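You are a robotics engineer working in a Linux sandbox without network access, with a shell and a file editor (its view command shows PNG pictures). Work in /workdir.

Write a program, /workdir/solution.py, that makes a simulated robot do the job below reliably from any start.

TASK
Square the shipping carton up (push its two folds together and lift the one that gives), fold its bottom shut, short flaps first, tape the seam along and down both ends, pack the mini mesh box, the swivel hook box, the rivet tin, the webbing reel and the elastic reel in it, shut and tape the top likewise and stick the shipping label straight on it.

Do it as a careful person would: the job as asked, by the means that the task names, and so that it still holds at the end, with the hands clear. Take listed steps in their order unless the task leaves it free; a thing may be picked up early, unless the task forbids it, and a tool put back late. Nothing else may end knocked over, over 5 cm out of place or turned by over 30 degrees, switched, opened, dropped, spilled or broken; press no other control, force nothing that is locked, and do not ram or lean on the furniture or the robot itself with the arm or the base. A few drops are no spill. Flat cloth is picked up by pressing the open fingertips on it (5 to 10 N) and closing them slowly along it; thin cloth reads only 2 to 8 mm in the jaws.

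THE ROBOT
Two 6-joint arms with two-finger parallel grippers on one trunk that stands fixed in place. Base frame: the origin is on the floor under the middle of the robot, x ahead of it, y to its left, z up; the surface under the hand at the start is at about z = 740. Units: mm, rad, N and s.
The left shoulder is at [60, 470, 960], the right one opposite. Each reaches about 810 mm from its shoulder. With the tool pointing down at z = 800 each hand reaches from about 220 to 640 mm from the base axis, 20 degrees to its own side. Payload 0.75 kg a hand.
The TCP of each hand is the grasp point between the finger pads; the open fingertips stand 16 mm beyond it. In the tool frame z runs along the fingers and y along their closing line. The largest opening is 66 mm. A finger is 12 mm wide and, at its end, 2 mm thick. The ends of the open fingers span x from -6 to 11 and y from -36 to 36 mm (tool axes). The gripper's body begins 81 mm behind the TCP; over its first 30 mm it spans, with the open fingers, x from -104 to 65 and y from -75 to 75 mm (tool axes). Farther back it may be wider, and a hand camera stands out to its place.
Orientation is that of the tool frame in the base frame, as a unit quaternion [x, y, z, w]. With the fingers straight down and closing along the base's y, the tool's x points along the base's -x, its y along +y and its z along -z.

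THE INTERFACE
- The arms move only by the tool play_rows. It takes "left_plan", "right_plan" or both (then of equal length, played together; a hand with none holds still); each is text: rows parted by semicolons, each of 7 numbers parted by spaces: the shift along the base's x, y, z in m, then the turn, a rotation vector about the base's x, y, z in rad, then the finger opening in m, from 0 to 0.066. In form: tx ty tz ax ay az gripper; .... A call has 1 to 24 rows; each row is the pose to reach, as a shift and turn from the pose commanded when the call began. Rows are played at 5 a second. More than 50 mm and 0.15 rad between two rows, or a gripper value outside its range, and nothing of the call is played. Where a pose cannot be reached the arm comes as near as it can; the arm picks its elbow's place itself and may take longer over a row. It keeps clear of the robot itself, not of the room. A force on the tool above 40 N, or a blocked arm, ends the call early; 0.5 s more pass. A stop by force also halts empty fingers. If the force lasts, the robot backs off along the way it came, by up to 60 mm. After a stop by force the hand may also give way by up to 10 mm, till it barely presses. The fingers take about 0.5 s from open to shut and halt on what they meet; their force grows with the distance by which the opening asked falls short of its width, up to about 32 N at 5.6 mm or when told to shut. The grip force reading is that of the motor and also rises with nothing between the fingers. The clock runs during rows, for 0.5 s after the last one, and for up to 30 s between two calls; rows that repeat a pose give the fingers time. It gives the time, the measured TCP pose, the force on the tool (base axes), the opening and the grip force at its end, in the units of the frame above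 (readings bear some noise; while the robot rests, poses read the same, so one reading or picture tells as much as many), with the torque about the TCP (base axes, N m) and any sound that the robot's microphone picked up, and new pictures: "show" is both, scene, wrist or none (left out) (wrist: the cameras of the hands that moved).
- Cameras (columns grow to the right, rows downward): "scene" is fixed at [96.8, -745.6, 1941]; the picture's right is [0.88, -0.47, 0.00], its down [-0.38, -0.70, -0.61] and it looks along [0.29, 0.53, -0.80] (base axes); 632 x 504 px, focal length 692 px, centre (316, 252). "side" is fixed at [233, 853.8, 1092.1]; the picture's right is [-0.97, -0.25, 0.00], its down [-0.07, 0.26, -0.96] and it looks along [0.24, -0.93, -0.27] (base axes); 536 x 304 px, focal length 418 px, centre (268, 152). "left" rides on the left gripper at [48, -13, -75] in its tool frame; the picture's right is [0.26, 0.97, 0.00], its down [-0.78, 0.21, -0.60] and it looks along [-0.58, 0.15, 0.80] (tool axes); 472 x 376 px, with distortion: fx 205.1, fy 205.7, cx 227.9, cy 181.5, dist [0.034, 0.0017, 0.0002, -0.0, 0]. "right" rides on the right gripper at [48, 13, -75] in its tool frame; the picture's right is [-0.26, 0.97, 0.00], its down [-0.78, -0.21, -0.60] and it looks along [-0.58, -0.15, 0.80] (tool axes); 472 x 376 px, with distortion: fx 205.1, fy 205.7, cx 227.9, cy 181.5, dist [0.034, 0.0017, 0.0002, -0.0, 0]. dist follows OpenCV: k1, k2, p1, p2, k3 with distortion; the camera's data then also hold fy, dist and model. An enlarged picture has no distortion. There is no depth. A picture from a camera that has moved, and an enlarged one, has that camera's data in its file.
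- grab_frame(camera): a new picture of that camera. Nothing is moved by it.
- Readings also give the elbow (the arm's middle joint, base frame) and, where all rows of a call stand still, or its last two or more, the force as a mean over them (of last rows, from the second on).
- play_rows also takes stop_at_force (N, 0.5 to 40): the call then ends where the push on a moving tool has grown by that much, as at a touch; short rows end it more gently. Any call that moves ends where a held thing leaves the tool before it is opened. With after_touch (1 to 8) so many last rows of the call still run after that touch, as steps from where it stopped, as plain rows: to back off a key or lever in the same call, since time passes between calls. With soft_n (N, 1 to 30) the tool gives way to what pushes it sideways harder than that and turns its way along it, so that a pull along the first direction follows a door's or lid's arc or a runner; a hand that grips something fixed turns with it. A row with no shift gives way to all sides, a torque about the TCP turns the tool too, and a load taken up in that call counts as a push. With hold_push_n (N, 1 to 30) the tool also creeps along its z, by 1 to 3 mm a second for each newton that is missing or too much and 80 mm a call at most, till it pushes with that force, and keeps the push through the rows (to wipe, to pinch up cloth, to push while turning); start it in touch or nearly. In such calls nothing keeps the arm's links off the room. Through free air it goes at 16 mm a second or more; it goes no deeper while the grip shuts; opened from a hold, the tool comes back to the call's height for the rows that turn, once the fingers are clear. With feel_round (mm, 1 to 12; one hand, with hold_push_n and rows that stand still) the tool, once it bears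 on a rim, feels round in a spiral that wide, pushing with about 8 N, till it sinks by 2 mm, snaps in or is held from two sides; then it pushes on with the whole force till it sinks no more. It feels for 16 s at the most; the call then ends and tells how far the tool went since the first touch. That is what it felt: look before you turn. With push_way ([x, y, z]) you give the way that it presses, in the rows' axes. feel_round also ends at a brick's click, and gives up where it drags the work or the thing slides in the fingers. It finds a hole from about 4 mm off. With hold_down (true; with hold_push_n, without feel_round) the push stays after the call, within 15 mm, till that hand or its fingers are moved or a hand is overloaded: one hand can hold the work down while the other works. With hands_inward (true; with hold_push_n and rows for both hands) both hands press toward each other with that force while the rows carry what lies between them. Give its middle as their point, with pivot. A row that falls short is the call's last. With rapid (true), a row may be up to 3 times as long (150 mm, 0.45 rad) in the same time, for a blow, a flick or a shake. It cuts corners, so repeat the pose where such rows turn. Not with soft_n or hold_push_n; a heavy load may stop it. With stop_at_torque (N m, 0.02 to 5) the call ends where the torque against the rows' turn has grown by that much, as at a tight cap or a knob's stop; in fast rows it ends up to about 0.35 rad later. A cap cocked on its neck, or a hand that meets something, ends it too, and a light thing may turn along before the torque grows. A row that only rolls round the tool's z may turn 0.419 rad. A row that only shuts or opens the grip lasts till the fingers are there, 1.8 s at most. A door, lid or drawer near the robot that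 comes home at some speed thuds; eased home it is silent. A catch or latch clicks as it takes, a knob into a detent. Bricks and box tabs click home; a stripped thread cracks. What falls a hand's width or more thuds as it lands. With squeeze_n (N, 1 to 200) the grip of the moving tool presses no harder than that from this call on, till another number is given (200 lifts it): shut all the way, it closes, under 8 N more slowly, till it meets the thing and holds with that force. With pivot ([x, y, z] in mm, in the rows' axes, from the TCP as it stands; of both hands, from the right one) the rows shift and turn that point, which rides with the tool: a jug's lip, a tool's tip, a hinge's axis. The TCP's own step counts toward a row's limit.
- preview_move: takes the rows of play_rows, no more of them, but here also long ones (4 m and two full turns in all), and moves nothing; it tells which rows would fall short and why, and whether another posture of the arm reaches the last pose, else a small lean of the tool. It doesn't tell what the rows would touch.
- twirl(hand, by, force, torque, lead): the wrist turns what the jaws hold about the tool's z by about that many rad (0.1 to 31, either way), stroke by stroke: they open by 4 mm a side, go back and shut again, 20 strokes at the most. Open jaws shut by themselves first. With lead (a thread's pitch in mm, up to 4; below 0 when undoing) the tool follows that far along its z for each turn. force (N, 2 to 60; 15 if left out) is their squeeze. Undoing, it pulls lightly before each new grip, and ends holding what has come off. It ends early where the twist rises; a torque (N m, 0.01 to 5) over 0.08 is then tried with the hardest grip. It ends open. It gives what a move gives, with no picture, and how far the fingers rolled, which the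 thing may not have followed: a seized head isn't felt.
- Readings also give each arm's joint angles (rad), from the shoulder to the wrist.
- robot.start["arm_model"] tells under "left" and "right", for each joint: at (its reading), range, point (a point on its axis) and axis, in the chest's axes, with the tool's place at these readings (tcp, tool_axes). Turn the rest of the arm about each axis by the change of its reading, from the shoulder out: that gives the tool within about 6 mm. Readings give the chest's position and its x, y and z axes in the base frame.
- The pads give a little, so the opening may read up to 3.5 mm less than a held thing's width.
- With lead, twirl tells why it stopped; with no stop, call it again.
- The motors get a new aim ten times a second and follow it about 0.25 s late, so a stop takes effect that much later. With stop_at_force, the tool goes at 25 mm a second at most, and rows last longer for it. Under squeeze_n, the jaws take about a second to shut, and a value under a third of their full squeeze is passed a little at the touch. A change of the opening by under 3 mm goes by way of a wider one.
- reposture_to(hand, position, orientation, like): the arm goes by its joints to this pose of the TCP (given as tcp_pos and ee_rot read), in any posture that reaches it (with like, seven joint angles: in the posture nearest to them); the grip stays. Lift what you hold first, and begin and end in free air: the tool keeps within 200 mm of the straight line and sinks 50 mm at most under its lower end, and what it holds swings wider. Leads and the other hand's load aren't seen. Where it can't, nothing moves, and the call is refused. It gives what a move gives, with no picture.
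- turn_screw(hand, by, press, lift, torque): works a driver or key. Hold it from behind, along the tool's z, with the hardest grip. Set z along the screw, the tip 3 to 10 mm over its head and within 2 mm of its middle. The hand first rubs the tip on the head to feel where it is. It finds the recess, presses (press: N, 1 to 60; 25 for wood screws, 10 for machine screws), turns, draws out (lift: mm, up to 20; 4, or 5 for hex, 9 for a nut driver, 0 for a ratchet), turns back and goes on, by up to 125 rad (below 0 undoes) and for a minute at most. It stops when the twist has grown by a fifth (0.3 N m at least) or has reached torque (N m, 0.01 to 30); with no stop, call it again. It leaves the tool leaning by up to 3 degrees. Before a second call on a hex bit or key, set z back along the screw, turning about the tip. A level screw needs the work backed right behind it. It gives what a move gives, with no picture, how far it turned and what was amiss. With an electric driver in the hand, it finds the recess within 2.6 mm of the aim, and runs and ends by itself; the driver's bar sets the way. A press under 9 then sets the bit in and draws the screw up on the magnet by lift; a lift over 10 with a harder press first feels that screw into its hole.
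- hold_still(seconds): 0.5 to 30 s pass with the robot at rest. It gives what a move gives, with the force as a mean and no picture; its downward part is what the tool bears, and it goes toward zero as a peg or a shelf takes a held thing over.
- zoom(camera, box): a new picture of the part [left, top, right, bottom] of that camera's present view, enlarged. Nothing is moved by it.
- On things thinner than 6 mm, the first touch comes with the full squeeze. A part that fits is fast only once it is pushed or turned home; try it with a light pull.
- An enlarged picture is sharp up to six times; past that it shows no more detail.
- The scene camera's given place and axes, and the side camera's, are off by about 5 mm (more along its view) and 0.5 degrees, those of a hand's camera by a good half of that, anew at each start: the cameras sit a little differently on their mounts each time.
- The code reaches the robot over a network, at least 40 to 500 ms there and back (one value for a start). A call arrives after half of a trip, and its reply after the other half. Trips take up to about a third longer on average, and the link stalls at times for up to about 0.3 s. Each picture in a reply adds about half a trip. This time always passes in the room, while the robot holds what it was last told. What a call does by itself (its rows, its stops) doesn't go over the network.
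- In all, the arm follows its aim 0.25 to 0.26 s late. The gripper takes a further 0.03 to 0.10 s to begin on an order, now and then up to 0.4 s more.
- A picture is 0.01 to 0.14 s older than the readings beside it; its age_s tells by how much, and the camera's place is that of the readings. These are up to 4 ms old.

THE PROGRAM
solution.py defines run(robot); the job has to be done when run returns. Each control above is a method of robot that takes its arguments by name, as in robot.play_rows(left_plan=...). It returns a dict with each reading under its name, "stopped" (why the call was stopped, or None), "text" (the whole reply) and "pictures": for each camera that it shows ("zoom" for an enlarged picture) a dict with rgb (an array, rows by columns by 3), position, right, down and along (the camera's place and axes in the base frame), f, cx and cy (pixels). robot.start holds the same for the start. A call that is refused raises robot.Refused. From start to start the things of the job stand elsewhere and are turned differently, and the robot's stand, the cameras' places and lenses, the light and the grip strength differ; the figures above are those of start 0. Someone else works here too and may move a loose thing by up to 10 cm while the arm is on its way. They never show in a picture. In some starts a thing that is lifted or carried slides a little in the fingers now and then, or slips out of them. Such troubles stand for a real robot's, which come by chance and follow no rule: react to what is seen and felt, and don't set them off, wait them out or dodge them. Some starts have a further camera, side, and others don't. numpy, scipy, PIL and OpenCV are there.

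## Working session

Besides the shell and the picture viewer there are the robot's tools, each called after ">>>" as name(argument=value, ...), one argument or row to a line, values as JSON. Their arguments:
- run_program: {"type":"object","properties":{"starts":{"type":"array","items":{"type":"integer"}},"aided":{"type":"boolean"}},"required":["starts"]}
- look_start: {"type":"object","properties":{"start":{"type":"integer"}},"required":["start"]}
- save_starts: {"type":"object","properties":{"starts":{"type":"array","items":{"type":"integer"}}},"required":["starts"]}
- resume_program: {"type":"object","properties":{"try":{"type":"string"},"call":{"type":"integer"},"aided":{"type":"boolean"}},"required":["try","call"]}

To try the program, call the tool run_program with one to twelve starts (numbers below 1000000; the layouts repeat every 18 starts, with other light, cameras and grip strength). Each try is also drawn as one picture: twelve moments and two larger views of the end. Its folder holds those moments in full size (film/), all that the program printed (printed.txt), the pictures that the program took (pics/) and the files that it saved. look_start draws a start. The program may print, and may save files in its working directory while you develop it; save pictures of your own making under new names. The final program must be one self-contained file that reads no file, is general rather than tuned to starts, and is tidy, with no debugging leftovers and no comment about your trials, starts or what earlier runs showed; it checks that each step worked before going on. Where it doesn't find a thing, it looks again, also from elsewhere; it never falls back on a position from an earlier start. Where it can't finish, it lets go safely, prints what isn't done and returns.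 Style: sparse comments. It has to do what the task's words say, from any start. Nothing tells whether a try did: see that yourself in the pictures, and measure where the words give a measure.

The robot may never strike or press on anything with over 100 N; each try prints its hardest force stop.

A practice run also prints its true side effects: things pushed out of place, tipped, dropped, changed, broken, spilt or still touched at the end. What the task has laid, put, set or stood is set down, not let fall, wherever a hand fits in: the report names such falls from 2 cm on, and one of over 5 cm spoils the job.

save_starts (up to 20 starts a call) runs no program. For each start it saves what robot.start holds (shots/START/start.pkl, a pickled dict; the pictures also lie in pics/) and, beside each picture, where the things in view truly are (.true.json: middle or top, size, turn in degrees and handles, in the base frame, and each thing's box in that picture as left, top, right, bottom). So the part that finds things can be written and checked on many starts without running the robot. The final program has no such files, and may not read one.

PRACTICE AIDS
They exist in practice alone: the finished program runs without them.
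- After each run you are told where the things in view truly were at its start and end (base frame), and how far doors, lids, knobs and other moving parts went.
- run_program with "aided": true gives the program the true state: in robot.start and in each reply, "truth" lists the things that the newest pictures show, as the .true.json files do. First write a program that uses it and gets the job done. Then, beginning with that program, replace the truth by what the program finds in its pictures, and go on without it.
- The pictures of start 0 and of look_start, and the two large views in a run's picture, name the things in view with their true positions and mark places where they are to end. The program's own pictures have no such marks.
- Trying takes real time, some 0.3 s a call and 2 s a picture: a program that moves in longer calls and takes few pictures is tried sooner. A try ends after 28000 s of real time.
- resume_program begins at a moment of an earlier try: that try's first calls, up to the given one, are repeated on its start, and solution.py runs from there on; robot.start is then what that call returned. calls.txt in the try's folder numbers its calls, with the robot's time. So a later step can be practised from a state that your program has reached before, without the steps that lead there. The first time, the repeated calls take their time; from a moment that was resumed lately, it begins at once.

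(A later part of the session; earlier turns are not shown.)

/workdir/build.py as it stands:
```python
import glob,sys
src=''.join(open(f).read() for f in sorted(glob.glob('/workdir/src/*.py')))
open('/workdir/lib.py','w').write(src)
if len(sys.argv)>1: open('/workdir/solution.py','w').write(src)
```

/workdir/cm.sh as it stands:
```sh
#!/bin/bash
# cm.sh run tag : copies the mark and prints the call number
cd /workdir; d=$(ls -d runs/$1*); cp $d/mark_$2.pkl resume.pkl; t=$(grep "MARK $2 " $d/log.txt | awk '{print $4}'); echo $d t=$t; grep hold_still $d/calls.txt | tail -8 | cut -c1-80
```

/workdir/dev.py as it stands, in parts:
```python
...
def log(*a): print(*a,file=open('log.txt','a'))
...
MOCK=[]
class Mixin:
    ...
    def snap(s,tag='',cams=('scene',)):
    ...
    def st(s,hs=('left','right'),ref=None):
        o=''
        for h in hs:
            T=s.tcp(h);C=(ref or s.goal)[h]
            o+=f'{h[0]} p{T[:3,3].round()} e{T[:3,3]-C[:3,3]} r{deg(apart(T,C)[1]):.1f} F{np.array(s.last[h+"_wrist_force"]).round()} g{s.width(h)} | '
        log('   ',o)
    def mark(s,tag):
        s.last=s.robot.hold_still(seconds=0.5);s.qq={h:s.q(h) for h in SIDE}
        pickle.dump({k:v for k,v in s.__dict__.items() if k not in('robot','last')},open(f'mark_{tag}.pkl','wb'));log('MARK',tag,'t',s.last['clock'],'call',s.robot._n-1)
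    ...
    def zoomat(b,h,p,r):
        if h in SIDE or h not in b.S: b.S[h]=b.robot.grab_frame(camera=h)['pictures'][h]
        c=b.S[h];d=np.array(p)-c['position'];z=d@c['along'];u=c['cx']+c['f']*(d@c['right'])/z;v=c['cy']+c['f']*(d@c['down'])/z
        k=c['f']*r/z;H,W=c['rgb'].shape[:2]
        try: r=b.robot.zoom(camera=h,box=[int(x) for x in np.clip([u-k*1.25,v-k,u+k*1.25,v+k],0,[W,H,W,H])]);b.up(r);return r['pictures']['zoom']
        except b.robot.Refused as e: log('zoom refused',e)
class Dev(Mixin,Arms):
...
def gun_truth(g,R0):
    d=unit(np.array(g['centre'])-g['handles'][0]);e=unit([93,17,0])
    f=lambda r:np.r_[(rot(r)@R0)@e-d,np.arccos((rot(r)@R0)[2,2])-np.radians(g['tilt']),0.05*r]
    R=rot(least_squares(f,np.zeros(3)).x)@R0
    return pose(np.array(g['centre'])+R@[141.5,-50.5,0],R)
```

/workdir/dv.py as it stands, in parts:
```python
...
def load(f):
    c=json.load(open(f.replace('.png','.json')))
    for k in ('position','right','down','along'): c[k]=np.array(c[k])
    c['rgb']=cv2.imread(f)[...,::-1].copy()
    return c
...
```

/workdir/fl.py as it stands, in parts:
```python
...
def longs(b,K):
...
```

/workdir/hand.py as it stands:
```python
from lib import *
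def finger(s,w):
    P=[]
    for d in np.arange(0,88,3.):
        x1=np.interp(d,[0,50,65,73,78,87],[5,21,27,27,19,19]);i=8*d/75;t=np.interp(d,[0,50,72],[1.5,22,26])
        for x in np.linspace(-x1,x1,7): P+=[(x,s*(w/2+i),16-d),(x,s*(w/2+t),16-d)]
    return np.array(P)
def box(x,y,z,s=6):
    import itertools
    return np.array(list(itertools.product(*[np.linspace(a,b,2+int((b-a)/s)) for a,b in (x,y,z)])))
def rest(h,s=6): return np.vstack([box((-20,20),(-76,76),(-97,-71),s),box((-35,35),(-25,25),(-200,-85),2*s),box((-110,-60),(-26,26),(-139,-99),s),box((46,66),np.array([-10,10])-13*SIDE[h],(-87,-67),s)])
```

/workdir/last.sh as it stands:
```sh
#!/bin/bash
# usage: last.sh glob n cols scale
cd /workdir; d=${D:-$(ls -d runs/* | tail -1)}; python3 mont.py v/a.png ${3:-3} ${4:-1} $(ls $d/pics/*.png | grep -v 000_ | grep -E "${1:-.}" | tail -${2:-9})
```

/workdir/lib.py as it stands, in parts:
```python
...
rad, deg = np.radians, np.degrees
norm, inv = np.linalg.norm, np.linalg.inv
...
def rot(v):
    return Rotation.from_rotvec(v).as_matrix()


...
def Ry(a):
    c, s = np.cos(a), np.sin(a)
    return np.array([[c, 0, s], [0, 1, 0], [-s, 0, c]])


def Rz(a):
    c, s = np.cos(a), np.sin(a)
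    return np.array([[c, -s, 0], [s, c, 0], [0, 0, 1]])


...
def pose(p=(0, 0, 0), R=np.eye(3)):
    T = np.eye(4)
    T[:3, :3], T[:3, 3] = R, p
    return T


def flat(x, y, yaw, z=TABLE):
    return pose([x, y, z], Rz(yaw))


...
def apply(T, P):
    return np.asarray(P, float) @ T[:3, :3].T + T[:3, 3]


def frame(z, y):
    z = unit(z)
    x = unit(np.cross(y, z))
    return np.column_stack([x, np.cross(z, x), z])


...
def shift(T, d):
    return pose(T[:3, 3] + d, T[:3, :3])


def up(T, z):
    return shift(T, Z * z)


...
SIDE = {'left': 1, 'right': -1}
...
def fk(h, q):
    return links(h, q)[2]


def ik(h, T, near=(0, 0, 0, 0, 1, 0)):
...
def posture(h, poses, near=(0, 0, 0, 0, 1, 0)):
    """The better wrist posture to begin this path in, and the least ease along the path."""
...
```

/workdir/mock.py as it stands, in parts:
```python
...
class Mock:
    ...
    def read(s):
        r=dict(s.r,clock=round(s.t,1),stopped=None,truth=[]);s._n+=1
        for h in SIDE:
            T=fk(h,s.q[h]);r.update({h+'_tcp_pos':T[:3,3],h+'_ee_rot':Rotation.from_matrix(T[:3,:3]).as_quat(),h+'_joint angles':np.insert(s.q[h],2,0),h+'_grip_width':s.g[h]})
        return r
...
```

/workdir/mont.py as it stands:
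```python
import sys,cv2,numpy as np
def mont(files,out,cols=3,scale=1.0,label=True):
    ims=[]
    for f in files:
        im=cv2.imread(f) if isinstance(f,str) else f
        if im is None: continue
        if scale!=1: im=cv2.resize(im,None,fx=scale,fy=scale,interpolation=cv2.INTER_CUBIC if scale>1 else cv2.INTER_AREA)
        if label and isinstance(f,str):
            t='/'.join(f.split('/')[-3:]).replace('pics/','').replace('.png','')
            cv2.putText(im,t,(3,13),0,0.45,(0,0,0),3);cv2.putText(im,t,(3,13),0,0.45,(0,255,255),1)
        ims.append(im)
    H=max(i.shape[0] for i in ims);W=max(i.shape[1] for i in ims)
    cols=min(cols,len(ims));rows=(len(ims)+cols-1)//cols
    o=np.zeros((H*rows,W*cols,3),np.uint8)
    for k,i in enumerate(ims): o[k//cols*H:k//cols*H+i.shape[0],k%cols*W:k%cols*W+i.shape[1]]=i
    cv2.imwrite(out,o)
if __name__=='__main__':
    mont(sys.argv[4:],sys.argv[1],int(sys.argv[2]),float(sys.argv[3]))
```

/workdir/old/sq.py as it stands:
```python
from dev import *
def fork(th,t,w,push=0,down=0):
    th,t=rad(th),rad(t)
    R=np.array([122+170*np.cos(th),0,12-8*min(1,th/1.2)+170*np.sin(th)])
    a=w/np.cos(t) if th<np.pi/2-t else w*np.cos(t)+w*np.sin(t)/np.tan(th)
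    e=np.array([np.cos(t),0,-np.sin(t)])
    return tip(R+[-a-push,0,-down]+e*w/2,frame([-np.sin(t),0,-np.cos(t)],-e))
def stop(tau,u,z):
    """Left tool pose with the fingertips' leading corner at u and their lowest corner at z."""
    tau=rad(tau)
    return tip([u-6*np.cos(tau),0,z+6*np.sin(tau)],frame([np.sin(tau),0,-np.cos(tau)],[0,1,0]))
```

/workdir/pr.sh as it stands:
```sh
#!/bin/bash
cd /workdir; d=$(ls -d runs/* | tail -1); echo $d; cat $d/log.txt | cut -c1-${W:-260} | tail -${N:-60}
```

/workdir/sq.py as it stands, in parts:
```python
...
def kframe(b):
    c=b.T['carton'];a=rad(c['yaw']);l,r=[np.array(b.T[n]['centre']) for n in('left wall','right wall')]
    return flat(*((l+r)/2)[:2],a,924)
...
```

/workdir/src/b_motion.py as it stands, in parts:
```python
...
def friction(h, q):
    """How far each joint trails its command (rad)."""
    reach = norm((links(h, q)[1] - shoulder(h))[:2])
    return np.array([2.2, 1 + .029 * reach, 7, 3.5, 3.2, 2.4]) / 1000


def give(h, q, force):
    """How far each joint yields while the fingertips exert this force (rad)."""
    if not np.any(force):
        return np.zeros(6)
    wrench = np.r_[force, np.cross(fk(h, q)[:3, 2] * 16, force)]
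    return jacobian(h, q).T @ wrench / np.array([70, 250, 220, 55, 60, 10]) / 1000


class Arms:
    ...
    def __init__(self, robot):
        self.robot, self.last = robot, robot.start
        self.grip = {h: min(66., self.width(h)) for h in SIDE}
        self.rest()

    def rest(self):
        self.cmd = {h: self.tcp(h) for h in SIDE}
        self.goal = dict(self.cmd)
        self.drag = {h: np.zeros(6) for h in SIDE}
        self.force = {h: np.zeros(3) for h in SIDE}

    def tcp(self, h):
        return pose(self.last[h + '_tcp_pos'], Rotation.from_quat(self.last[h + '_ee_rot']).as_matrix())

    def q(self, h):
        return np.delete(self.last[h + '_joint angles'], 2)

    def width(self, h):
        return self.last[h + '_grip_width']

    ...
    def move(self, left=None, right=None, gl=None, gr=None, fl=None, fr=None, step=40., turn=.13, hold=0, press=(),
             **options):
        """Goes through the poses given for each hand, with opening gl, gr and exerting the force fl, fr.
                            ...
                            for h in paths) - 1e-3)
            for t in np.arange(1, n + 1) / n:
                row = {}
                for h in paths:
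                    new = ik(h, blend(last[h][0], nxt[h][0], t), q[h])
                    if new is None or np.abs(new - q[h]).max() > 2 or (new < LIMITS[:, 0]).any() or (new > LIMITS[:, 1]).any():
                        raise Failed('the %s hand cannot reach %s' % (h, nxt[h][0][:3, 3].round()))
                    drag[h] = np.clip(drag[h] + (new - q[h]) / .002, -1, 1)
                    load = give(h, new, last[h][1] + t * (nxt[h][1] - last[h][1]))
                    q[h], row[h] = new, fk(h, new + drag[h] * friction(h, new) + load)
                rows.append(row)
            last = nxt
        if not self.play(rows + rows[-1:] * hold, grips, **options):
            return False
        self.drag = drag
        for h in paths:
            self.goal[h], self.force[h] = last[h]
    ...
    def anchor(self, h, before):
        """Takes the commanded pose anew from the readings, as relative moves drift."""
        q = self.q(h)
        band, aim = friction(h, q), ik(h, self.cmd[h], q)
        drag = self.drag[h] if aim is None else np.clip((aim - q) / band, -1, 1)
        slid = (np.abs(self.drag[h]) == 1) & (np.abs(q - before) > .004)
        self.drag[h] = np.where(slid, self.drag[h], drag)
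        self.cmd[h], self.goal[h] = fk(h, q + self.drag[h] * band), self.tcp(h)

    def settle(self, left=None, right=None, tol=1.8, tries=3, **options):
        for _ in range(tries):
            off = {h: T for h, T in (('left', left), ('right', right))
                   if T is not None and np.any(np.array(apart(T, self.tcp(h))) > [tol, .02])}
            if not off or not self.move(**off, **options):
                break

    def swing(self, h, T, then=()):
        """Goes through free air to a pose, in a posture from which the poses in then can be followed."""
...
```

>>> resume_program(
  try="runs/052_start13",
  call=82,
  aided=true,
)

```text
start 13: the program ran to its end; ended at 163 s after 30 calls; force stops 0; side effects: order carton back bottom is still touched; order carton front bottom is still touched; picture: runs/054_start13/film.png
truly, at the start (base frame, mm): shipping carton middle [465.0, 38.0, 742.0], turned -100.0 degrees; mini mesh box middle [406.0, 343.0, 762.0], turned 97.0 degrees; shipping carton inside top [421.0, 46.0, 828.0], turned -100.0 degrees; swivel hook box middle [496.0, 309.0, 757.0], turned 97.0 degrees; rivet tin middle [484.0, 410.0, 756.0], turned 97.0 degrees; webbing reel middle [583.0, 314.0, 759.0], turned 97.0 degrees; elastic reel middle [571.0, 413.0, 765.0], turned 97.0 degrees; shipping label middle [672.0, -316.0, 815.0], turned -122.0 degrees; picking tray middle [496.0, 354.0, 746.0], turned 97.0 degrees; shipping carton back bottom flap middle [342.0, -112.0, 752.0], turned to 0.0 degrees (shut 90.0, open 0.0); shipping carton front bottom flap middle [373.0, 55.0, 742.0], turned to 0.0 degrees (shut 90.0, open 0.0); shipping carton back wall middle [435.0, -129.0, 752.0], turned to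 178.0 degrees (shut 90.0, open 0.0); shipping carton left bottom flap middle [383.0, 89.0, 749.0], turned to 0.0 degrees (shut 90.0, open 0.0); shipping carton left wall middle [471.0, 73.0, 749.0], turned to 2.0 degrees (shut 90.0, open 0.0); shipping carton left top flap middle [560.0, 57.0, 749.0], turned to 0.0 degrees (shut 90.0, open 0.0); shipping carton back top flap middle [527.0, -146.0, 752.0], turned to 0.0 degrees (shut 90.0, open 0.0)
truly, at the end (base frame, mm): shipping carton middle [345.0, -111.0, 876.0], turned -31.0 degrees; mini mesh box middle [406.0, 343.0, 762.0], turned 97.0 degrees; shipping carton inside top [390.0, -36.0, 921.0], turned -31.0 degrees; swivel hook box middle [496.0, 309.0, 757.0], turned 97.0 degrees; rivet tin middle [484.0, 410.0, 756.0], turned 97.0 degrees; webbing reel middle [583.0, 314.0, 759.0], turned 97.0 degrees; elastic reel middle [571.0, 413.0, 765.0], turned 97.0 degrees; shipping label middle [672.0, -316.0, 815.0], turned -122.0 degrees; shipping carton left bottom flap middle [324.0, 2.0, 923.0], turned to 90.0 degrees (shut 90.0, open 0.0); shipping carton back bottom flap middle [416.0, -1.0, 927.0], turned to 90.3 degrees (shut 90.0, open 0.0); shipping carton front bottom flap middle [368.0, -74.0, 927.0], turned to 90.2 degrees (shut 90.0, open 0.0); shipping carton left wall middle [287.0, 25.0, 876.0], turned to 88.5 degrees (shut 90.0, open 0.0); shipping carton back wall middle [438.0, 36.0, 876.0], turned to 91.5 degrees (shut 90.0, open 0.0); shipping carton right bottom flap middle [460.0, -77.0, 923.0], turned to 90.0 degrees (shut 90.0, open 0.0); shipping carton left top flap middle [287.0, 25.0, 786.0], turned to 0.0 degrees (shut 90.0, open 0.0); shipping carton right wall middle [496.0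, -100.0, 876.0], turned to 88.5 degrees (shut 90.0, open 0.0)
truly, parts that move: shipping carton back bottom flap turns from 90 (shut) to 0 (open) degrees: 0 at the start, 0 to 90.3 on the way, 90.3 at the end; shipping carton front bottom flap turns from 90 (shut) to 0 (open) degrees: 0 at the start, 0 to 90.3 on the way, 90.2 at the end; shipping carton back wall turns from 90 (shut) to 0 (open) degrees: 178 at the start, 87.9 to 178 on the way, 91.5 at the end; shipping carton left bottom flap turns from 90 (shut) to 0 (open) degrees: 0 at the start, 0 to 90 on the way, 90 at the end; shipping carton left wall turns from 90 (shut) to 0 (open) degrees: 2 at the start, 2 to 92.1 on the way, 88.5 at the end; shipping carton left top flap turns from 90 (shut) to 0 (open) degrees: 0 at the start, 0 to 0 on the way, 0 at the end; shipping carton back top flap turns from 90 (shut) to 0 (open) degrees: 0 at the start, 0 to 2.6 on the way, 1.1 at the end; shipping carton right wall turns from 90 (shut) to 0 (open) degrees: 92.1 at the start, 88.3 to 92.1 on the way, 88.5 at the end
```

```bash
cd /workdir && ./pr.sh; ./last.sh 'scene|zoom' 3 3 0.8
```

```text
runs/054_start13
resumed
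[] t=124.5 BW=88 carton[ 331 -106  876]y-38.0t90 LBF=86 LW=92 RBF=83 RW=92 
    l p[401.  36. 974.] e[ 4.   2.1 -2.1] r0.7 F[1. 6. 0.] g54.6 | r p[341. -58. 983.] e[-0.2 -1.7  0.7] r0.3 F[-6. -9.  4.] g0.0 | 
[near45] t=141.2 BBF=5 BTF=3 BW=91 carton[339 -95 876]y-35.0t90 FBF=49 LBF=88 LW=89 RBF=86 RW=89 
    l p[385.   6. 995.] e[18.1 10.1  8.7] r1.6 F[ 1. 14.  7.] g55.1 | r p[ 300. -108.  925.] e[-3.  -1.8 -3.2] r0.8 F[-6. -7.  1.] g0.0 | 
[far40] t=148.9 BBF=33 BW=89 carton[ 339 -108  876]y-37.0t90 FBF=18 FTF=3 LBF=87 LW=91 RBF=84 RW=91 
    l p[ 388.   21. 1001.] e[7.  6.9 0.9] r1.1 F[ 2. -4. -1.] g53.8 | r p[386. -83. 944.] e[ 1.  -0.7 -1.8] r0.6 F[3. 1. 8.] g0.0 | 
[near] t=156.8 BBF=15 BW=91 carton[ 348 -109  876]y-30.0t90 FBF=89 FTF=4 LBF=90 LW=89 RBF=90 RW=89 
    l p[368. -12. 950.] e[11.5  5.7  4.3] r1.8 F[ 5. -3. 12.] g54.2 | r p[385. -84. 943.] e[ 0.4 -1.8 -2.7] r0.4 F[ 1. -0.  8.] g0.0 | 
[far] t=160.4 BBF=90 BW=92 carton[ 347 -110  876]y-30.0t90 FBF=90 FTF=4 LBF=90 LW=88 RBF=90 RW=88 
[hold] t=161.6 BBF=90 BW=92 carton[ 345 -111  876]y-31.0t90 FBF=90 LBF=90 LW=88 RBF=90 RW=88 
    l p[366. -13. 950.] e[10.   4.9  4.4] r1.8 F[ 3. -1. 14.] g53.8 | r p[ 350. -141. 1020.] e[0. 0. 0.] r0.0 F[4. 4. 0.] g0.0 | 
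MARK lo t 162.9 call 30
```

View /workdir/v/a.png

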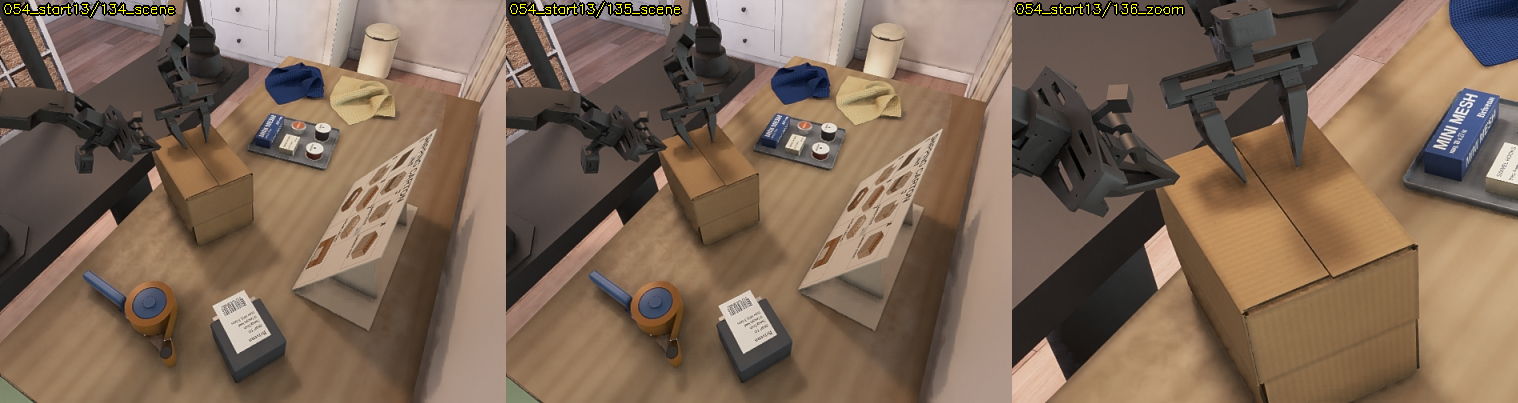

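```bash
cd /workdir
./cm.sh 054 lo; ls -t v | head -30; grep -n "def gunH" -A12 old/dev.py; for r in 003 004 005 006 013 016 017 018; do echo $r $(ls runs/${r}_*/pics | grep -c zoom.png); done
```

```text
runs/054_start13 t=162.9
30 44.5 s hold_still
34 49.5 s hold_still
55 76.6 s hold_still
66 100.1 s hold_still
71 106.3 s hold_still
82 124.5 s hold_still
112 162.9 s hold_still
a.png
b.png
68:def gunH(b,H,tag=''):
69-    b.snap(tag,['scene']);G=gun_truth(b.T['blue tape gun'],(b.tcp('right')@np.linalg.inv(H))[:3,:3]);Hn=np.linalg.inv(G)@b.tcp('right')
70-    log('   roller',G[:3,3],'gx',G[:3,0].round(2).tolist(),'gz',G[:3,2].round(2).tolist(),'H',Hn[:3,3],'alpha %.0f'%np.degrees(np.arctan2(Hn[0,2],-Hn[2,2])),'pry %.0f'%np.degrees(Hn[1,2]),[n for n in b.now if 'tape' in n and 'gun' not in n]);b.st(['right'])
71-    return Hn
72-def gunpose(p,psi,lean):
73-    return pose(p,Rz(np.radians(psi))@rot([0,np.radians(lean),0])@np.column_stack([[0,0,-1],[1,0,0],[0,-1,0]]))
74-def grasp(x,z,al,s=1):
75-    al=np.radians(al);return pose([x,33.5,z],frame([np.sin(al),0,-np.cos(al)],[0,s,0]))
76-_play=Bot.play
77-def _p(s,rows,**kw):
78-    before={h:(s.cmd[h],s.q(h)) for h in rows}
79-    ok=_play(s,rows,**kw)
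80-    with open('track.pkl','ab') as f:
003 8
004 0
005 1
006 6
013 0
016 0
017 6
018 6
```

```bash
cd /workdir && python3 mont.py v/a.png 4 0.65 $(ls runs/003_*/pics/*zoom.png) $(ls runs/017_*/pics/*zoom.png | head -4); ls old
```

```text
base.py
dev.py
fl_fork.py
fr.py
ik.py
sq.py
t1.py
```

View /workdir/v/a.png

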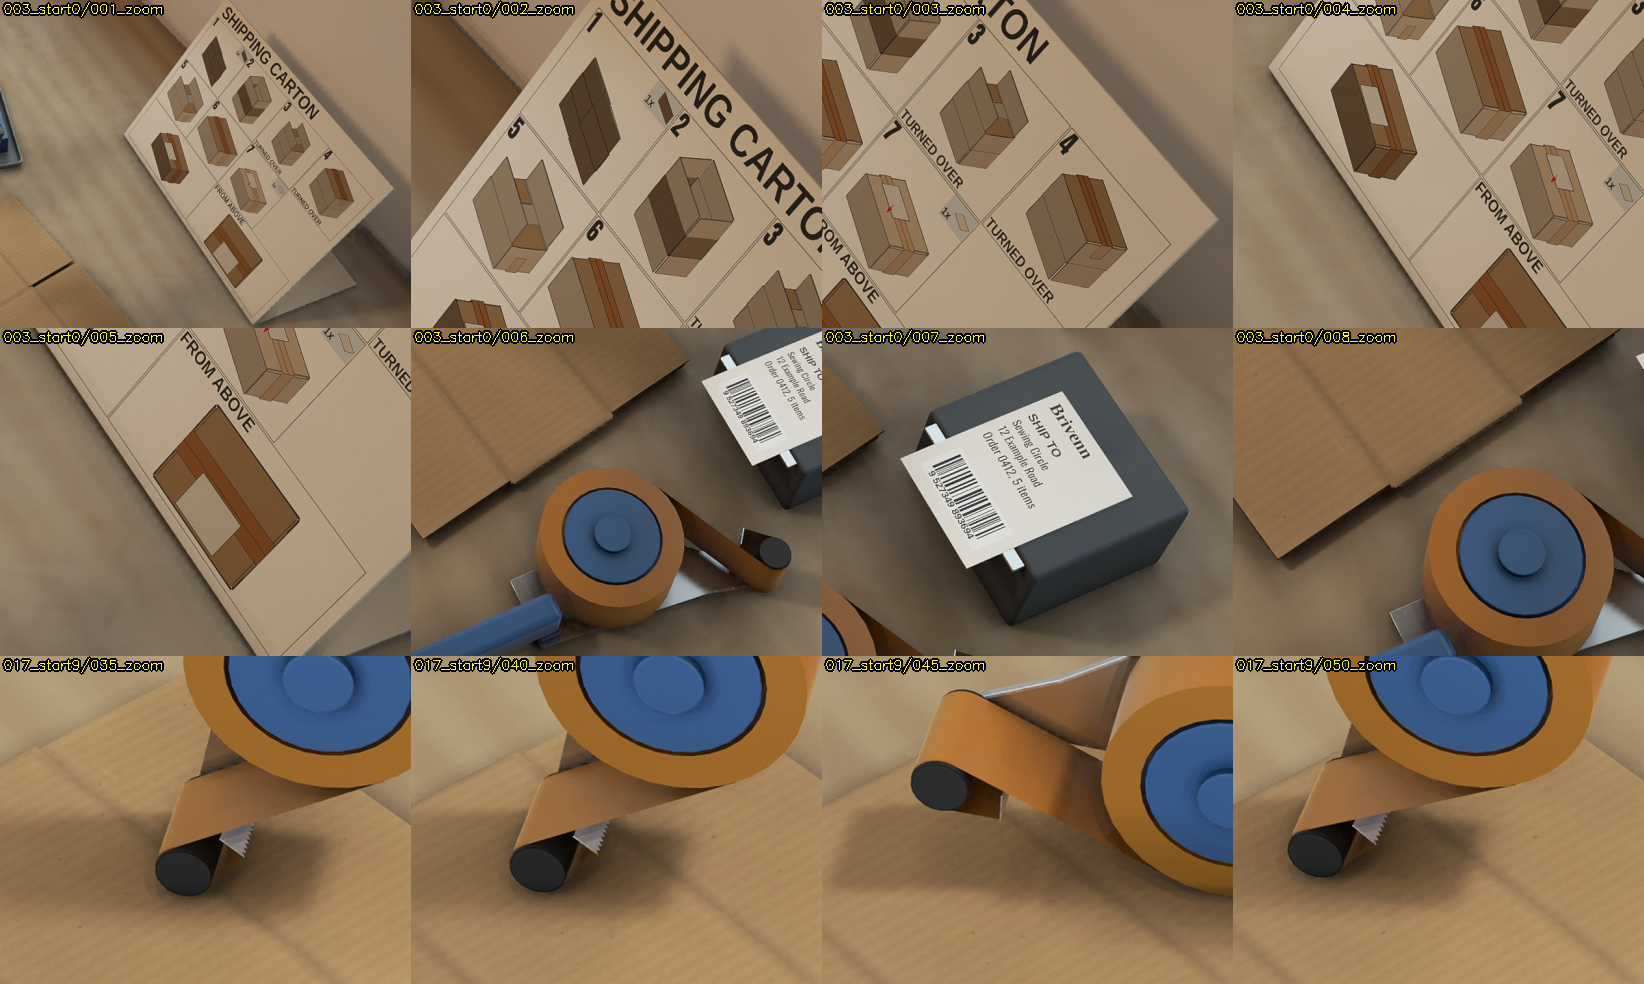

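```bash
cd /workdir && python3 - <<'E'
s=open('src/b_motion.py').read()
s=s.replace('''def give(h, q, force):
    """How far each joint yields while the fingertips exert this force (rad)."""
    if not np.any(force):
        return np.zeros(6)
    wrench = np.r_[force, np.cross(fk(h, q)[:3, 2] * 16, force)]
''','''def give(h, q, force, at):
    """How far each joint yields while this point of the tool frame exerts the force (rad)."""
    if not np.any(force):
        return np.zeros(6)
    wrench = np.r_[force, np.cross(fk(h, q)[:3, :3] @ at, force)]
''')
s=s.replace('''        self.grip = {h: min(66., self.width(h)) for h in SIDE}
        self.rest()
''','''        self.grip = {h: min(66., self.width(h)) for h in SIDE}
        self.load = {}
        for h in SIDE:
            self.carry(h)
        self.rest()

    def carry(self, h, weight=0., middle=(0, 0, 0), nose=(0, 0, 16)):
        """Notes what the hand holds: its weight, its middle and the point that it presses with (tool frame)."""
        self.load[h] = weight, middle, nose

    def sag(self, h, q, force=0):
        weight, middle, nose = self.load[h]
        return give(h, q, weight * Z, middle) + give(h, q, force, nose)
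''')
s=s.replace("load = give(h, new, last[h][1] + t * (nxt[h][1] - last[h][1]))","load = self.sag(h, new, last[h][1] + t * (nxt[h][1] - last[h][1]))")
s=s.replace('''        band, aim = friction(h, q), ik(h, self.cmd[h], q)
        drag = self.drag[h] if aim is None else np.clip((aim - q) / band, -1, 1)''','''        band, sag, aim = friction(h, q), self.sag(h, q), ik(h, self.cmd[h], q)
        drag = self.drag[h] if aim is None else np.clip((aim - sag - q) / band, -1, 1)''')
s=s.replace("fk(h, q + self.drag[h] * band), self.tcp(h)","fk(h, q + self.drag[h] * band + sag), self.tcp(h)")
open('src/b_motion.py','w').write(s)
E
python3 build.py
cat > tp.py <<'E'
from fl import *
AL=40
def gunH(al=AL): return pose([-199,33.5,6],frame([np.sin(rad(al)),0,-np.cos(rad(al))],-Y))
def gunlying(g): return pose([*g['centre'][:2],769],Rz(rad(g['yaw'])))@pose([141.5,-50.5,0])
def tipped(G0,pitch,roll,yaw=0,lift=0):
    R=Rz(rad(yaw))@G0[:3,:3]@Ry(rad(pitch))@rot(X*rad(roll))
    foot=apply(G0,[0,0,-29])+Z*(12*np.sqrt(1-R[2,2]**2)+lift)
    return pose(foot+29*R[:,2],R)
RAISE=[(0,0),(12,3),(22,25),(30,50),(36,75),(45,90)]
def gunat(K,x,z,l,y=0):
    l=rad(l);return K@pose([x,y,z],np.column_stack([[np.sin(l),0,-np.cos(l)],[np.cos(l),0,np.sin(l)],-Y]))
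def seeH(b,H,tag='',cams=('scene',)):
    b.snap(tag,cams)
    if MOCK or 'blue tape gun' not in b.now: return H
    G=gun_truth(b.T['blue tape gun'],(b.tcp('right')@inv(H))[:3,:3]);Hn=inv(G)@b.tcp('right');b.G=G
    log('   roller',G[:3,3],'inK',apply(inv(kframe(b)),G[:3,3]),'H',Hn[:3,3],'alpha %.0f'%deg(np.arctan2(Hn[0,2],-Hn[2,2])),'pry %.0f'%deg(Hn[1,2]),[n for n in b.now if 'tape' in n and 'gun' not in n]);b.st(['right'])
    return Hn
def fetch(b,K,G0):
    H=gunH();T=G0@H;rows=[tipped(G0,*a)@H for a in RAISE]
    air=[shift(tipped(G0,50,90,0,90),[-30,0,0])@H,gunat(K,230,0,10)@H,gunat(K,170,-45,-15)@H]
    b.move(right=up(b.goal['right'],60))
    b.swing('right',up(T,90),[T]+rows+air)
    b.move(right=up(T,40),gr=60);b.settle(right=up(T,40));b.move(right=T,step=15);b.settle(right=T)
    b.move(gr=0,hold=4,press=both);seeH(b,H,'grip')
    b.carry('right',1.8,(0,0,10));b.move(right=rows,step=15,turn=.08);seeH(b,H,'rolled')
    b.carry('right',3.7,apply(inv(H),[-115,48,0]),inv(H)[:3,3]);b.move(right=air,step=20,turn=.1);b.settle(right=air[-1])
    return seeH(b,H,'air')
E
cat > solution.py <<'E'
import sys
sys.path.insert(0,'/workdir')
from tp import *
@guard
def run(robot):
    b=Dev(robot);b.snap()
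    K=kframe(b);b.H=fetch(b,K,gunlying(b.T['blue tape gun']))
    b.mark('gun')
E
python3 - <<'E'
import pickle
d=pickle.load(open('/workdir/resume.pkl','rb'));print(d['T'].keys());print([v for k,v in d['T'].items() if 'gun' in k])
E
python3 mock.py
cat > t.py <<'E'
from tp import *
import glob,json
for i in range(18):
    g=[t for f in glob.glob(f'shots/{i}/pics/*.true.json') for t in (lambda j:j if isinstance(j,list) else j.get('things',j.get('truth')))(json.load(open(f))) if 'gun' in t['name']]
    if not g: print(i,'none');continue
    G0=gunlying(g[0]);K=flat(385,-40,rad(-33),924);o=[]
    for dy in (0,-10,-20):
        H=gunH();G=pose(G0[:3,3],G0[:3,:3]@Rz(rad(dy)));T=G@H
        q,e=posture('right',[up(T,90),T]+[tipped(G,*a)@H for a in RAISE]+[shift(tipped(G,50,90,0,90),[-30,0,0])@H,gunat(K,230,0,10)@H,gunat(K,170,-45,-15)@H]);o+=[round(e,2),q.round(1)[3:]]
    print(i,g[0]['centre'],g[0]['yaw'],*o)
E
python3 t.py
```

```text
dict_keys(['carton', 'mini mesh box', 'inside', 'swivel hook box', 'rivet tin', 'webbing reel', 'elastic reel', 'label', 'picking tray', 'back bottom flap', 'front bottom flap', 'back wall', 'left bottom flap', 'left wall', 'left top flap', 'back top flap', 'right top flap', 'blue tape gun', 'right wall', 'right bottom flap', 'front top flap'])
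[{'name': 'blue tape gun', 'centre': [433.0, -377.0, 769.0], 'size': [307.0, 125.0, 58.0], 'yaw': -5.0, 'tilt': 0, 'foot_top_z': [740.0, 798.0], 'handles': [[338.0, -386.0, 769.0]]}]
Traceback (most recent call last):
  File "/workdir/dev.py", line 49, in run
    try: f(robot)
         ~^^^^^^^
  File "/workdir/solution.py", line 7, in run
    K=kframe(b);b.H=fetch(b,K,gunlying(b.T['blue tape gun']))
                    ~~~~~^^^^^^^^^^^^^^^^^^^^^^^^^^^^^^^^^^^^
  File "/workdir/tp.py", line 22, in fetch
    b.swing('right',up(T,90),[T]+rows+air)
    ~~~~~~~^^^^^^^^^^^^^^^^^^^^^^^^^^^^^^^
  File "/workdir/lib.py", line 304, in swing
    raise Failed('the %s hand cannot reach %s' % (h, T[:3, 3].round()))
lib.Failed: the right hand cannot reach [ 374. -389.  865.]

t 51 calls 3
0 none
1 none
2 none
3 none
4 none
5 none
6 none
7 none
8 none
9 [434.0, -308.0, 769.0] 16.0 -1.0 [ 1.  -0.1  2.3] -1.0 [-1.5  0.3 -1.2] -1.0 [-1.2  0.6 -1.2]
10 none
11 none
12 [410.0, -294.0, 769.0] 0.0 -1.0 [-1.4  0.5 -1.1] -1.0 [-1.2  0.7 -1.1] -1.0 [-1.   0.8 -1.1]
13 none
14 none
15 none
16 none
17 none
```

```bash
cd /workdir && cat > t.py <<'E'
from tp import *
K=flat(385,-40,rad(-33),924)
for c,yaw in (([433,-377],-5),([434,-308],16),([410,-400],-16)):
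    G0=gunlying(dict(centre=c,yaw=yaw));H=gunH();T=G0@H
    P=[up(T,90),T]+[tipped(G0,*a)@H for a in RAISE]+[shift(tipped(G0,50,90,0,90),[-30,0,0])@H,gunat(K,230,0,10)@H,gunat(K,170,-45,-15)@H,gunat(K,0,17,0)@H,gunat(K,-100,17,45)@H,gunat(K,-136,-65,45)@H]
    q=np.array([0,0,0,0,1,0.])
    for T in P[::-1]:
        q=ik('right',T,q);print(deg(q).round(),(T[:3,3]-200*T[:3,2]).round(),T[:3,2].round(2).tolist())
    print()
E
python3 t.py
```

```text
[ 96.  29.  77. -67.  65.  43.] [  10.   14. 1114.] [0.8, 0.39, -0.45]
[ 92.  21.  73. -62.  67.  30.] [  40.   -6. 1196.] [0.8, 0.39, -0.45]
[ 46.   5.  82.  12.  44. -16.] [ 326. -192. 1269.] [0.42, 0.64, -0.64]
[ 16.  29.  62.  46.  61. -46.] [ 539. -330. 1187.] [0.28, 0.73, -0.62]
[ 24.  18.  66.  25.  50. -46.] [ 471. -286. 1252.] [0.51, 0.58, -0.63]
[ -27.   -2.  121.   66.   71. -161.] [ 339. -611. 1114.] [0.48, 0.73, -0.49]
[-26.  13. 127.  79.  63. 172.] [ 346. -609. 1007.] [0.52, 0.72, -0.45]
[-24.  11. 130.  75.  59. 158.] [ 338. -593. 1010.] [0.47, 0.7, -0.54]
[-14.   5. 130.  59.  47. 158.] [ 349. -543. 1041.] [0.36, 0.56, -0.75]
[  0.   1. 136.  40.  27. 165.] [ 332. -468. 1040.] [0.36, 0.29, -0.88]
[ 19.   6. 143. 117. -10.  86.] [ 292. -392.  996.] [0.47, -0.0, -0.88]
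[ 26.  19. 151.  39. -32. 170.] [ 246. -378.  928.] [0.64, -0.06, -0.77]
[ 26.  19. 151.  39. -32. 170.] [ 246. -378.  928.] [0.64, -0.06, -0.77]
[ 26.  -5. 150.  88. -20. 117.] [ 246. -378. 1018.] [0.64, -0.06, -0.77]

[ 96.  29.  77. -67.  65.  43.] [  10.   14. 1114.] [0.8, 0.39, -0.45]
[ 92.  21.  73. -62.  67.  30.] [  40.   -6. 1196.] [0.8, 0.39, -0.45]
[ 46.   5.  82.  12.  44. -16.] [ 326. -192. 1269.] [0.42, 0.64, -0.64]
[ 16.  29.  62.  46.  61. -46.] [ 539. -330. 1187.] [0.28, 0.73, -0.62]
[ 24.  18.  66.  25.  50. -46.] [ 471. -286. 1252.] [0.51, 0.58, -0.63]
[ -12.    9.  107.   63.   77. -161.] [ 428. -549. 1114.] [0.19, 0.85, -0.49]
[-13.  22. 112.  71.  70. 177.] [ 436. -556. 1007.] [0.23, 0.86, -0.45]
[-12.  20. 115.  66.  67. 162.] [ 423. -544. 1010.] [0.18, 0.82, -0.54]
[ -4.  14. 117.  53.  56. 157.] [ 416. -493. 1041.] [0.14, 0.65, -0.75]
[  7.   8. 126.  40.  35. 153.] [ 372. -429. 1040.] [0.23, 0.4, -0.88]
[  22.    8.  139.   -4.    5. -169.] [ 307. -372.  996.] [0.44, 0.17, -0.88]
[ 25.  20. 148.  13. -28. 176.] [ 260. -376.  928.] [0.62, 0.18, -0.77]
[ 25.  20. 148.  13. -28. 176.] [ 260. -376.  928.] [0.62, 0.18, -0.77]
[ 25.  -3. 147.  56.  -7. 132.] [ 260. -376. 1018.] [0.62, 0.18, -0.77]

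[ 96.  29.  77. -67.  65.  43.] [  10.   14. 1114.] [0.8, 0.39, -0.45]
[ 92.  21.  73. -62.  67.  30.] [  40.   -6. 1196.] [0.8, 0.39, -0.45]
[ 46.   5.  82.  12.  44. -16.] [ 326. -192. 1269.] [0.42, 0.64, -0.64]
[ 16.  29.  62.  46.  61. -46.] [ 539. -330. 1187.] [0.28, 0.73, -0.62]
[ 24.  18.  66.  25.  50. -46.] [ 471. -286. 1252.] [0.51, 0.58, -0.63]
[ -35.  -11.  132.   68.   68. -161.] [ 272. -618. 1114.] [0.61, 0.62, -0.49]
[-33.   6. 139.  84.  60. 167.] [ 280. -611. 1007.] [0.65, 0.61, -0.45]
[-30.   3. 142.  81.  56. 154.] [ 275. -594. 1010.] [0.59, 0.6, -0.54]
[-18.  -3. 140.  64.  42. 158.] [ 296. -547. 1041.] [0.46, 0.48, -0.75]
[ -0.  -5. 143.  38.  21. 176.] [ 293. -470. 1040.] [0.41, 0.22, -0.88]
[ 22.   3. 147. 110. -16. 105.] [ 269. -387.  996.] [0.46, -0.09, -0.88]
[ 32.  19. 153.  57. -35. 169.] [ 226. -365.  928.] [0.62, -0.18, -0.77]
[ 32.  19. 153.  57. -35. 169.] [ 226. -365.  928.] [0.62, -0.18, -0.77]
[ 32.  -6. 152. 100. -29. 119.] [ 226. -365. 1018.] [0.62, -0.18, -0.77]
```

```bash
cd /workdir && python3 - <<'E'
s=open('tp.py').read()
s=s.replace("pose([-199,33.5,6],","pose([-198,33.5,2],")
s=s.replace("RAISE=[(0,0),(12,3),(22,25),(30,50),(36,75),(45,90)]","RAISE=[(0,0,0),(10,0,10),(20,0,20),(30,0,30),(40,0,40),(52,10,40),(62,30,40)]")
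a=s.index('def fetch')
s=s[:a]+'''def fetchpath(K,G0):
    H=gunH();rows=[tipped(G0,p,r)@gunH(al) for p,r,al in RAISE]
    air=[shift(tipped(G0,68,60,0,60),[-50,0,0])@H,gunat(K,230,0,10)@H,gunat(K,175,-45,-15)@H]
    return rows,air
def fetch(b,K,G0):
    H=gunH();rows,air=fetchpath(K,G0);T=rows[0]
    b.move(right=up(b.goal['right'],60))
    b.swing('right',up(T,120),rows+air)
    b.move(right=up(T,45),gr=60);b.settle(right=up(T,45));b.move(right=T,step=15);b.settle(right=T)
    b.move(gr=0,hold=4,press=both);seeH(b,gunH(0),'grip')
    b.carry('right',2.5,(0,0,10));b.move(right=rows[:5],step=15,turn=.08);seeH(b,H,'pivoted')
    b.move(right=rows[5:],step=15,turn=.08);seeH(b,H,'rolled')
    b.carry('right',3.7,apply(inv(H),[-115,48,0]),inv(H)[:3,3]);b.move(right=air,step=20,turn=.1);b.settle(right=air[-1])
    return seeH(b,H,'air')
'''
open('tp.py','w').write(s)
E
cat > t.py <<'E'
from tp import *
K=flat(385,-40,rad(-33),924)
for c,yaw in (([433,-377],-5),([434,-308],16),([410,-400],-16)):
    G0=gunlying(dict(centre=c,yaw=yaw));r,a=fetchpath(K,G0)
    P=[up(r[0],120)]+r+a
    q=np.array([0,0,0,0,1,0.])
    for T in P[::-1]:
        q=ik('right',T,q);print(deg(q).round().astype(int),end='')
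    print(posture('right',P)[1])
E
python3 t.py; python3 mock.py
```

```text
[ 16  31  59  45  62 -46][ 24  19  65  25  50 -45][ -14   20   82   40   94 -141][  -4   33   68   23   96 -156][   5   23   85   10   83 -165][  11   13  105    0   62 -164][  12   11  113    0   55 -163][  13   12  119    0   48 -162][  14   15  124    0   41 -161][  14   20  126    0   34 -161][  14    3  121    0   57 -161]0.15850136578875107
[ 16  31  59  45  62 -46][ 24  19  65  25  50 -45][   1   31   64   39  102 -141][  10   44   48   21  107 -160][  16   30   74    8   88 -173][  21   17   99    0   64 -175][  21   16  107    0   58 -175][  21   16  113    0   51 -175][  22   19  118    0   43 -174][  22   23  121    0   36 -174][  22    7  115    0   58 -174]-0.008646567788423987
[ 16  31  59  45  62 -46][ 24  19  65  25  50 -45][ -22   11   95   40   88 -141][ -10   24   83   24   88 -154][   0   16   95   11   78 -160][   8    8  113    0   60 -156][  10    7  120    0   53 -154][  11    8  126    0   46 -153][  13   12  130    0   39 -151][  13   17  132    0   31 -151][  13   -1  126    0   55 -151]0.25566882208761754
  reposture right [-0.5  0.2  0.3  2.8  1.8 -2.4]
  ! tp.py 25 {'rease': -27}
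t 75 calls 18
```

>>> resume_program(
  try="runs/054_start13",
  call=112,
  aided=true,
)

```text
start 13: the program ran to its end; ended at 190 s after 21 calls; force stops 0; side effects: order carton back bottom is still touched; order carton front bottom is still touched; tape gun is still touched; picture: runs/055_start13/film.png
truly, at the start (base frame, mm): shipping carton middle [465.0, 38.0, 742.0], turned -100.0 degrees; mini mesh box middle [406.0, 343.0, 762.0], turned 97.0 degrees; shipping carton inside top [421.0, 46.0, 828.0], turned -100.0 degrees; swivel hook box middle [496.0, 309.0, 757.0], turned 97.0 degrees; rivet tin middle [484.0, 410.0, 756.0], turned 97.0 degrees; webbing reel middle [583.0, 314.0, 759.0], turned 97.0 degrees; elastic reel middle [571.0, 413.0, 765.0], turned 97.0 degrees; shipping label middle [672.0, -316.0, 815.0], turned -122.0 degrees; picking tray middle [496.0, 354.0, 746.0], turned 97.0 degrees; shipping carton back bottom flap middle [342.0, -112.0, 752.0], turned to 0.0 degrees (shut 90.0, open 0.0); shipping carton front bottom flap middle [373.0, 55.0, 742.0], turned to 0.0 degrees (shut 90.0, open 0.0); shipping carton back wall middle [435.0, -129.0, 752.0], turned to 178.0 degrees (shut 90.0, open 0.0); shipping carton left bottom flap middle [383.0, 89.0, 749.0], turned to 0.0 degrees (shut 90.0, open 0.0); shipping carton left wall middle [471.0, 73.0, 749.0], turned to 2.0 degrees (shut 90.0, open 0.0); shipping carton left top flap middle [560.0, 57.0, 749.0], turned to 0.0 degrees (shut 90.0, open 0.0); shipping carton back top flap middle [527.0, -146.0, 752.0], turned to 0.0 degrees (shut 90.0, open 0.0)
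truly, at the end (base frame, mm): shipping carton middle [344.0, -111.0, 876.0], turned -31.0 degrees; mini mesh box middle [406.0, 343.0, 762.0], turned 97.0 degrees; swivel hook box middle [496.0, 309.0, 757.0], turned 97.0 degrees; rivet tin middle [484.0, 410.0, 756.0], turned 97.0 degrees; webbing reel middle [583.0, 314.0, 759.0], turned 97.0 degrees; elastic reel middle [571.0, 413.0, 765.0], turned 97.0 degrees; shipping label middle [672.0, -316.0, 815.0], turned -122.0 degrees; shipping carton left bottom flap middle [323.0, 2.0, 923.0], turned to 90.0 degrees (shut 90.0, open 0.0); shipping carton back bottom flap middle [415.0, -2.0, 927.0], turned to 90.3 degrees (shut 90.0, open 0.0); shipping carton front bottom flap middle [366.0, -74.0, 927.0], turned to 90.3 degrees (shut 90.0, open 0.0); blue tape gun middle [599.0, -199.0, 1003.0], turned -138.0 degrees; shipping carton left wall middle [287.0, 26.0, 876.0], turned to 88.4 degrees (shut 90.0, open 0.0); shipping carton back wall middle [438.0, 35.0, 876.0], turned to 91.6 degrees (shut 90.0, open 0.0); shipping carton right bottom flap middle [459.0, -78.0, 923.0], turned to 90.0 degrees (shut 90.0, open 0.0); shipping carton left top flap middle [287.0, 26.0, 786.0], turned to 0.0 degrees (shut 90.0, open 0.0); shipping carton right wall middle [495.0, -101.0, 876.0], turned to 88.4 degrees (shut 90.0, open 0.0)
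truly, parts that move: shipping carton back bottom flap turns from 90 (shut) to 0 (open) degrees: 0 at the start, 0 to 90.3 on the way, 90.3 at the end; shipping carton front bottom flap turns from 90 (shut) to 0 (open) degrees: 0 at the start, 0 to 90.3 on the way, 90.3 at the end; shipping carton back wall turns from 90 (shut) to 0 (open) degrees: 178 at the start, 87.9 to 178 on the way, 91.6 at the end; shipping carton left bottom flap turns from 90 (shut) to 0 (open) degrees: 0 at the start, 0 to 90 on the way, 90 at the end; shipping carton left wall turns from 90 (shut) to 0 (open) degrees: 2 at the start, 2 to 92.1 on the way, 88.4 at the end; shipping carton left top flap turns from 90 (shut) to 0 (open) degrees: 0 at the start, 0 to 0 on the way, 0 at the end; shipping carton back top flap turns from 90 (shut) to 0 (open) degrees: 0 at the start, 0 to 1.6 on the way, 0.6 at the end; shipping carton right wall turns from 90 (shut) to 0 (open) degrees: 92.1 at the start, 88.1 to 92.1 on the way, 88.4 at the end
```

```bash
cd /workdir && ./pr.sh; ./last.sh 'scene|zoom' 4 4 0.7
```

```text
runs/055_start13
resumed
[] t=162.6 BBF=90 BW=92 carton[ 344 -111  876]y-31.0t90 FBF=90 LBF=90 LW=88 RBF=90 RW=88 
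[grip] t=174.5 BBF=90 BW=92 carton[ 344 -111  876]y-31.0t90 FBF=90 LBF=90 LW=88 RBF=90 
   roller [ 570.3 -436.9  770.3] inK [ 359.4 -250.  -153.7] H [-197.    33.1    2.3] alpha -0 pry 1 []
    r p[ 376. -389.  771.] e[ 0.9  0.1 -0.1] r0.3 F[-3. -2.  3.] g22.4 | 
[pivoted] t=177.7 BBF=90 BW=92 carton[ 344 -111  876]y-31.0t90 FBF=90 LBF=90 LW=88 RBF=90 
   roller [ 634.7 -435.6  863.9] inK [ 413.9 -215.7  -60.1] H [-198.8   34.3    2.1] alpha 8 pry -0 []
    r p[ 440. -393.  894.] e[0. 0. 0.] r0.0 F[-6. -1. -5.] g21.4 | 
[rolled] t=180.2 BBF=90 BW=92 carton[ 344 -111  876]y-31.0t90 FBF=90 LBF=90 LW=88 RBF=90 
   roller [ 653.5 -522.4  830.1] inK [ 474.8 -280.4  -93.9] H [-198.2   34.6    4.9] alpha 7 pry 3 []
    r p[ 519. -424.  943.] e[0. 0. 0.] r0.0 F[-11.   1.  -5.] g21.4 | 
[air] t=188.8 BBF=90 BW=92 carton[ 344 -111  876]y-31.0t90 FBF=90 LBF=90 LW=88 RBF=90 RW=88 
   roller [ 497.  -224.4  895.7] inK [ 187.1 -105.6  -28.3] H [-204.3   37.2    9.7] alpha 6 pry -8 []
    r p[ 612. -174. 1062.] e[0. 0. 0.] r0.0 F[16.  4. -1.] g21.4 | 
MARK gun t 189.9 call 21
```

View /workdir/v/a.png

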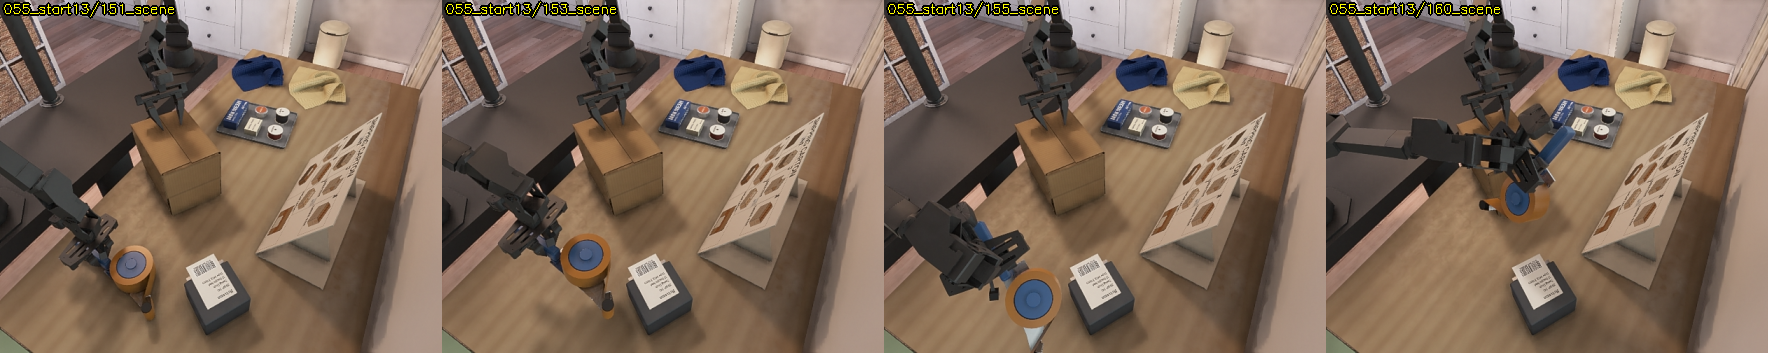

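```bash
cd /workdir
python3 - <<'E'
s=open('tp.py').read()
s=s.replace("b.move(gr=0,hold=4,press=both);seeH(b,gunH(0),'grip')","b.move(gr=0,hold=6,press=both,squeeze_n=7)")
s=s.replace("seeH(b,H,'pivoted')\n","seeH(b,H,'pivoted');b.move(gr=0,hold=3,squeeze_n=200)\n")
s+='''def look(b,K,x,z,r=90):
    b.zoomat('scene',apply(K,[x,0,z]),r)
'''
open('tp.py','w').write(s)
E
cat > solution.py <<'E'
import sys
sys.path.insert(0,'/workdir')
from tp import *
@guard
def run(robot):
    b=Dev(robot);b.snap()
    K=kframe(b);H=b.H=fetch(b,K,gunlying(b.T['blue tape gun']))
    b.mark('gun')
    G=lambda x,z,l:gunat(K,x,z,l)@H;u=K[:3,0]
    b.move(right=G(150,-45,-15));b.settle(right=G(150,-45,-15));H=seeH(b,H,'near')
    b.move(right=G(136,-45,-15),step=6,press=both);b.move(fr=-3*u,hold=3);seeH(b,H,'touch');look(b,K,124,-30)
    b.move(right=G(136,-5,-15),step=6);seeH(b,H,'up');look(b,K,124,-30)
    A=rad(np.array([0,30,60,90]))
    b.move(right=[G(124+12*np.cos(a),5+12*np.sin(a),-15+deg(a)/6) for a in A],fr=[-3*np.cos(a)*u-6*np.sin(a)*Z for a in A],step=4);seeH(b,H,'corner');look(b,K,124,-30)
    b.move(right=G(60,17,0),fr=-10*Z,step=6);seeH(b,H,'top');look(b,K,100,-10)
    b.mark('top')
E
python3 mock.py
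```

```text
  reposture right [-0.5  0.2  0.3  2.8  1.8 -2.4]
  ! tp.py 25 {'rease': -27}
t 92 calls 34
```

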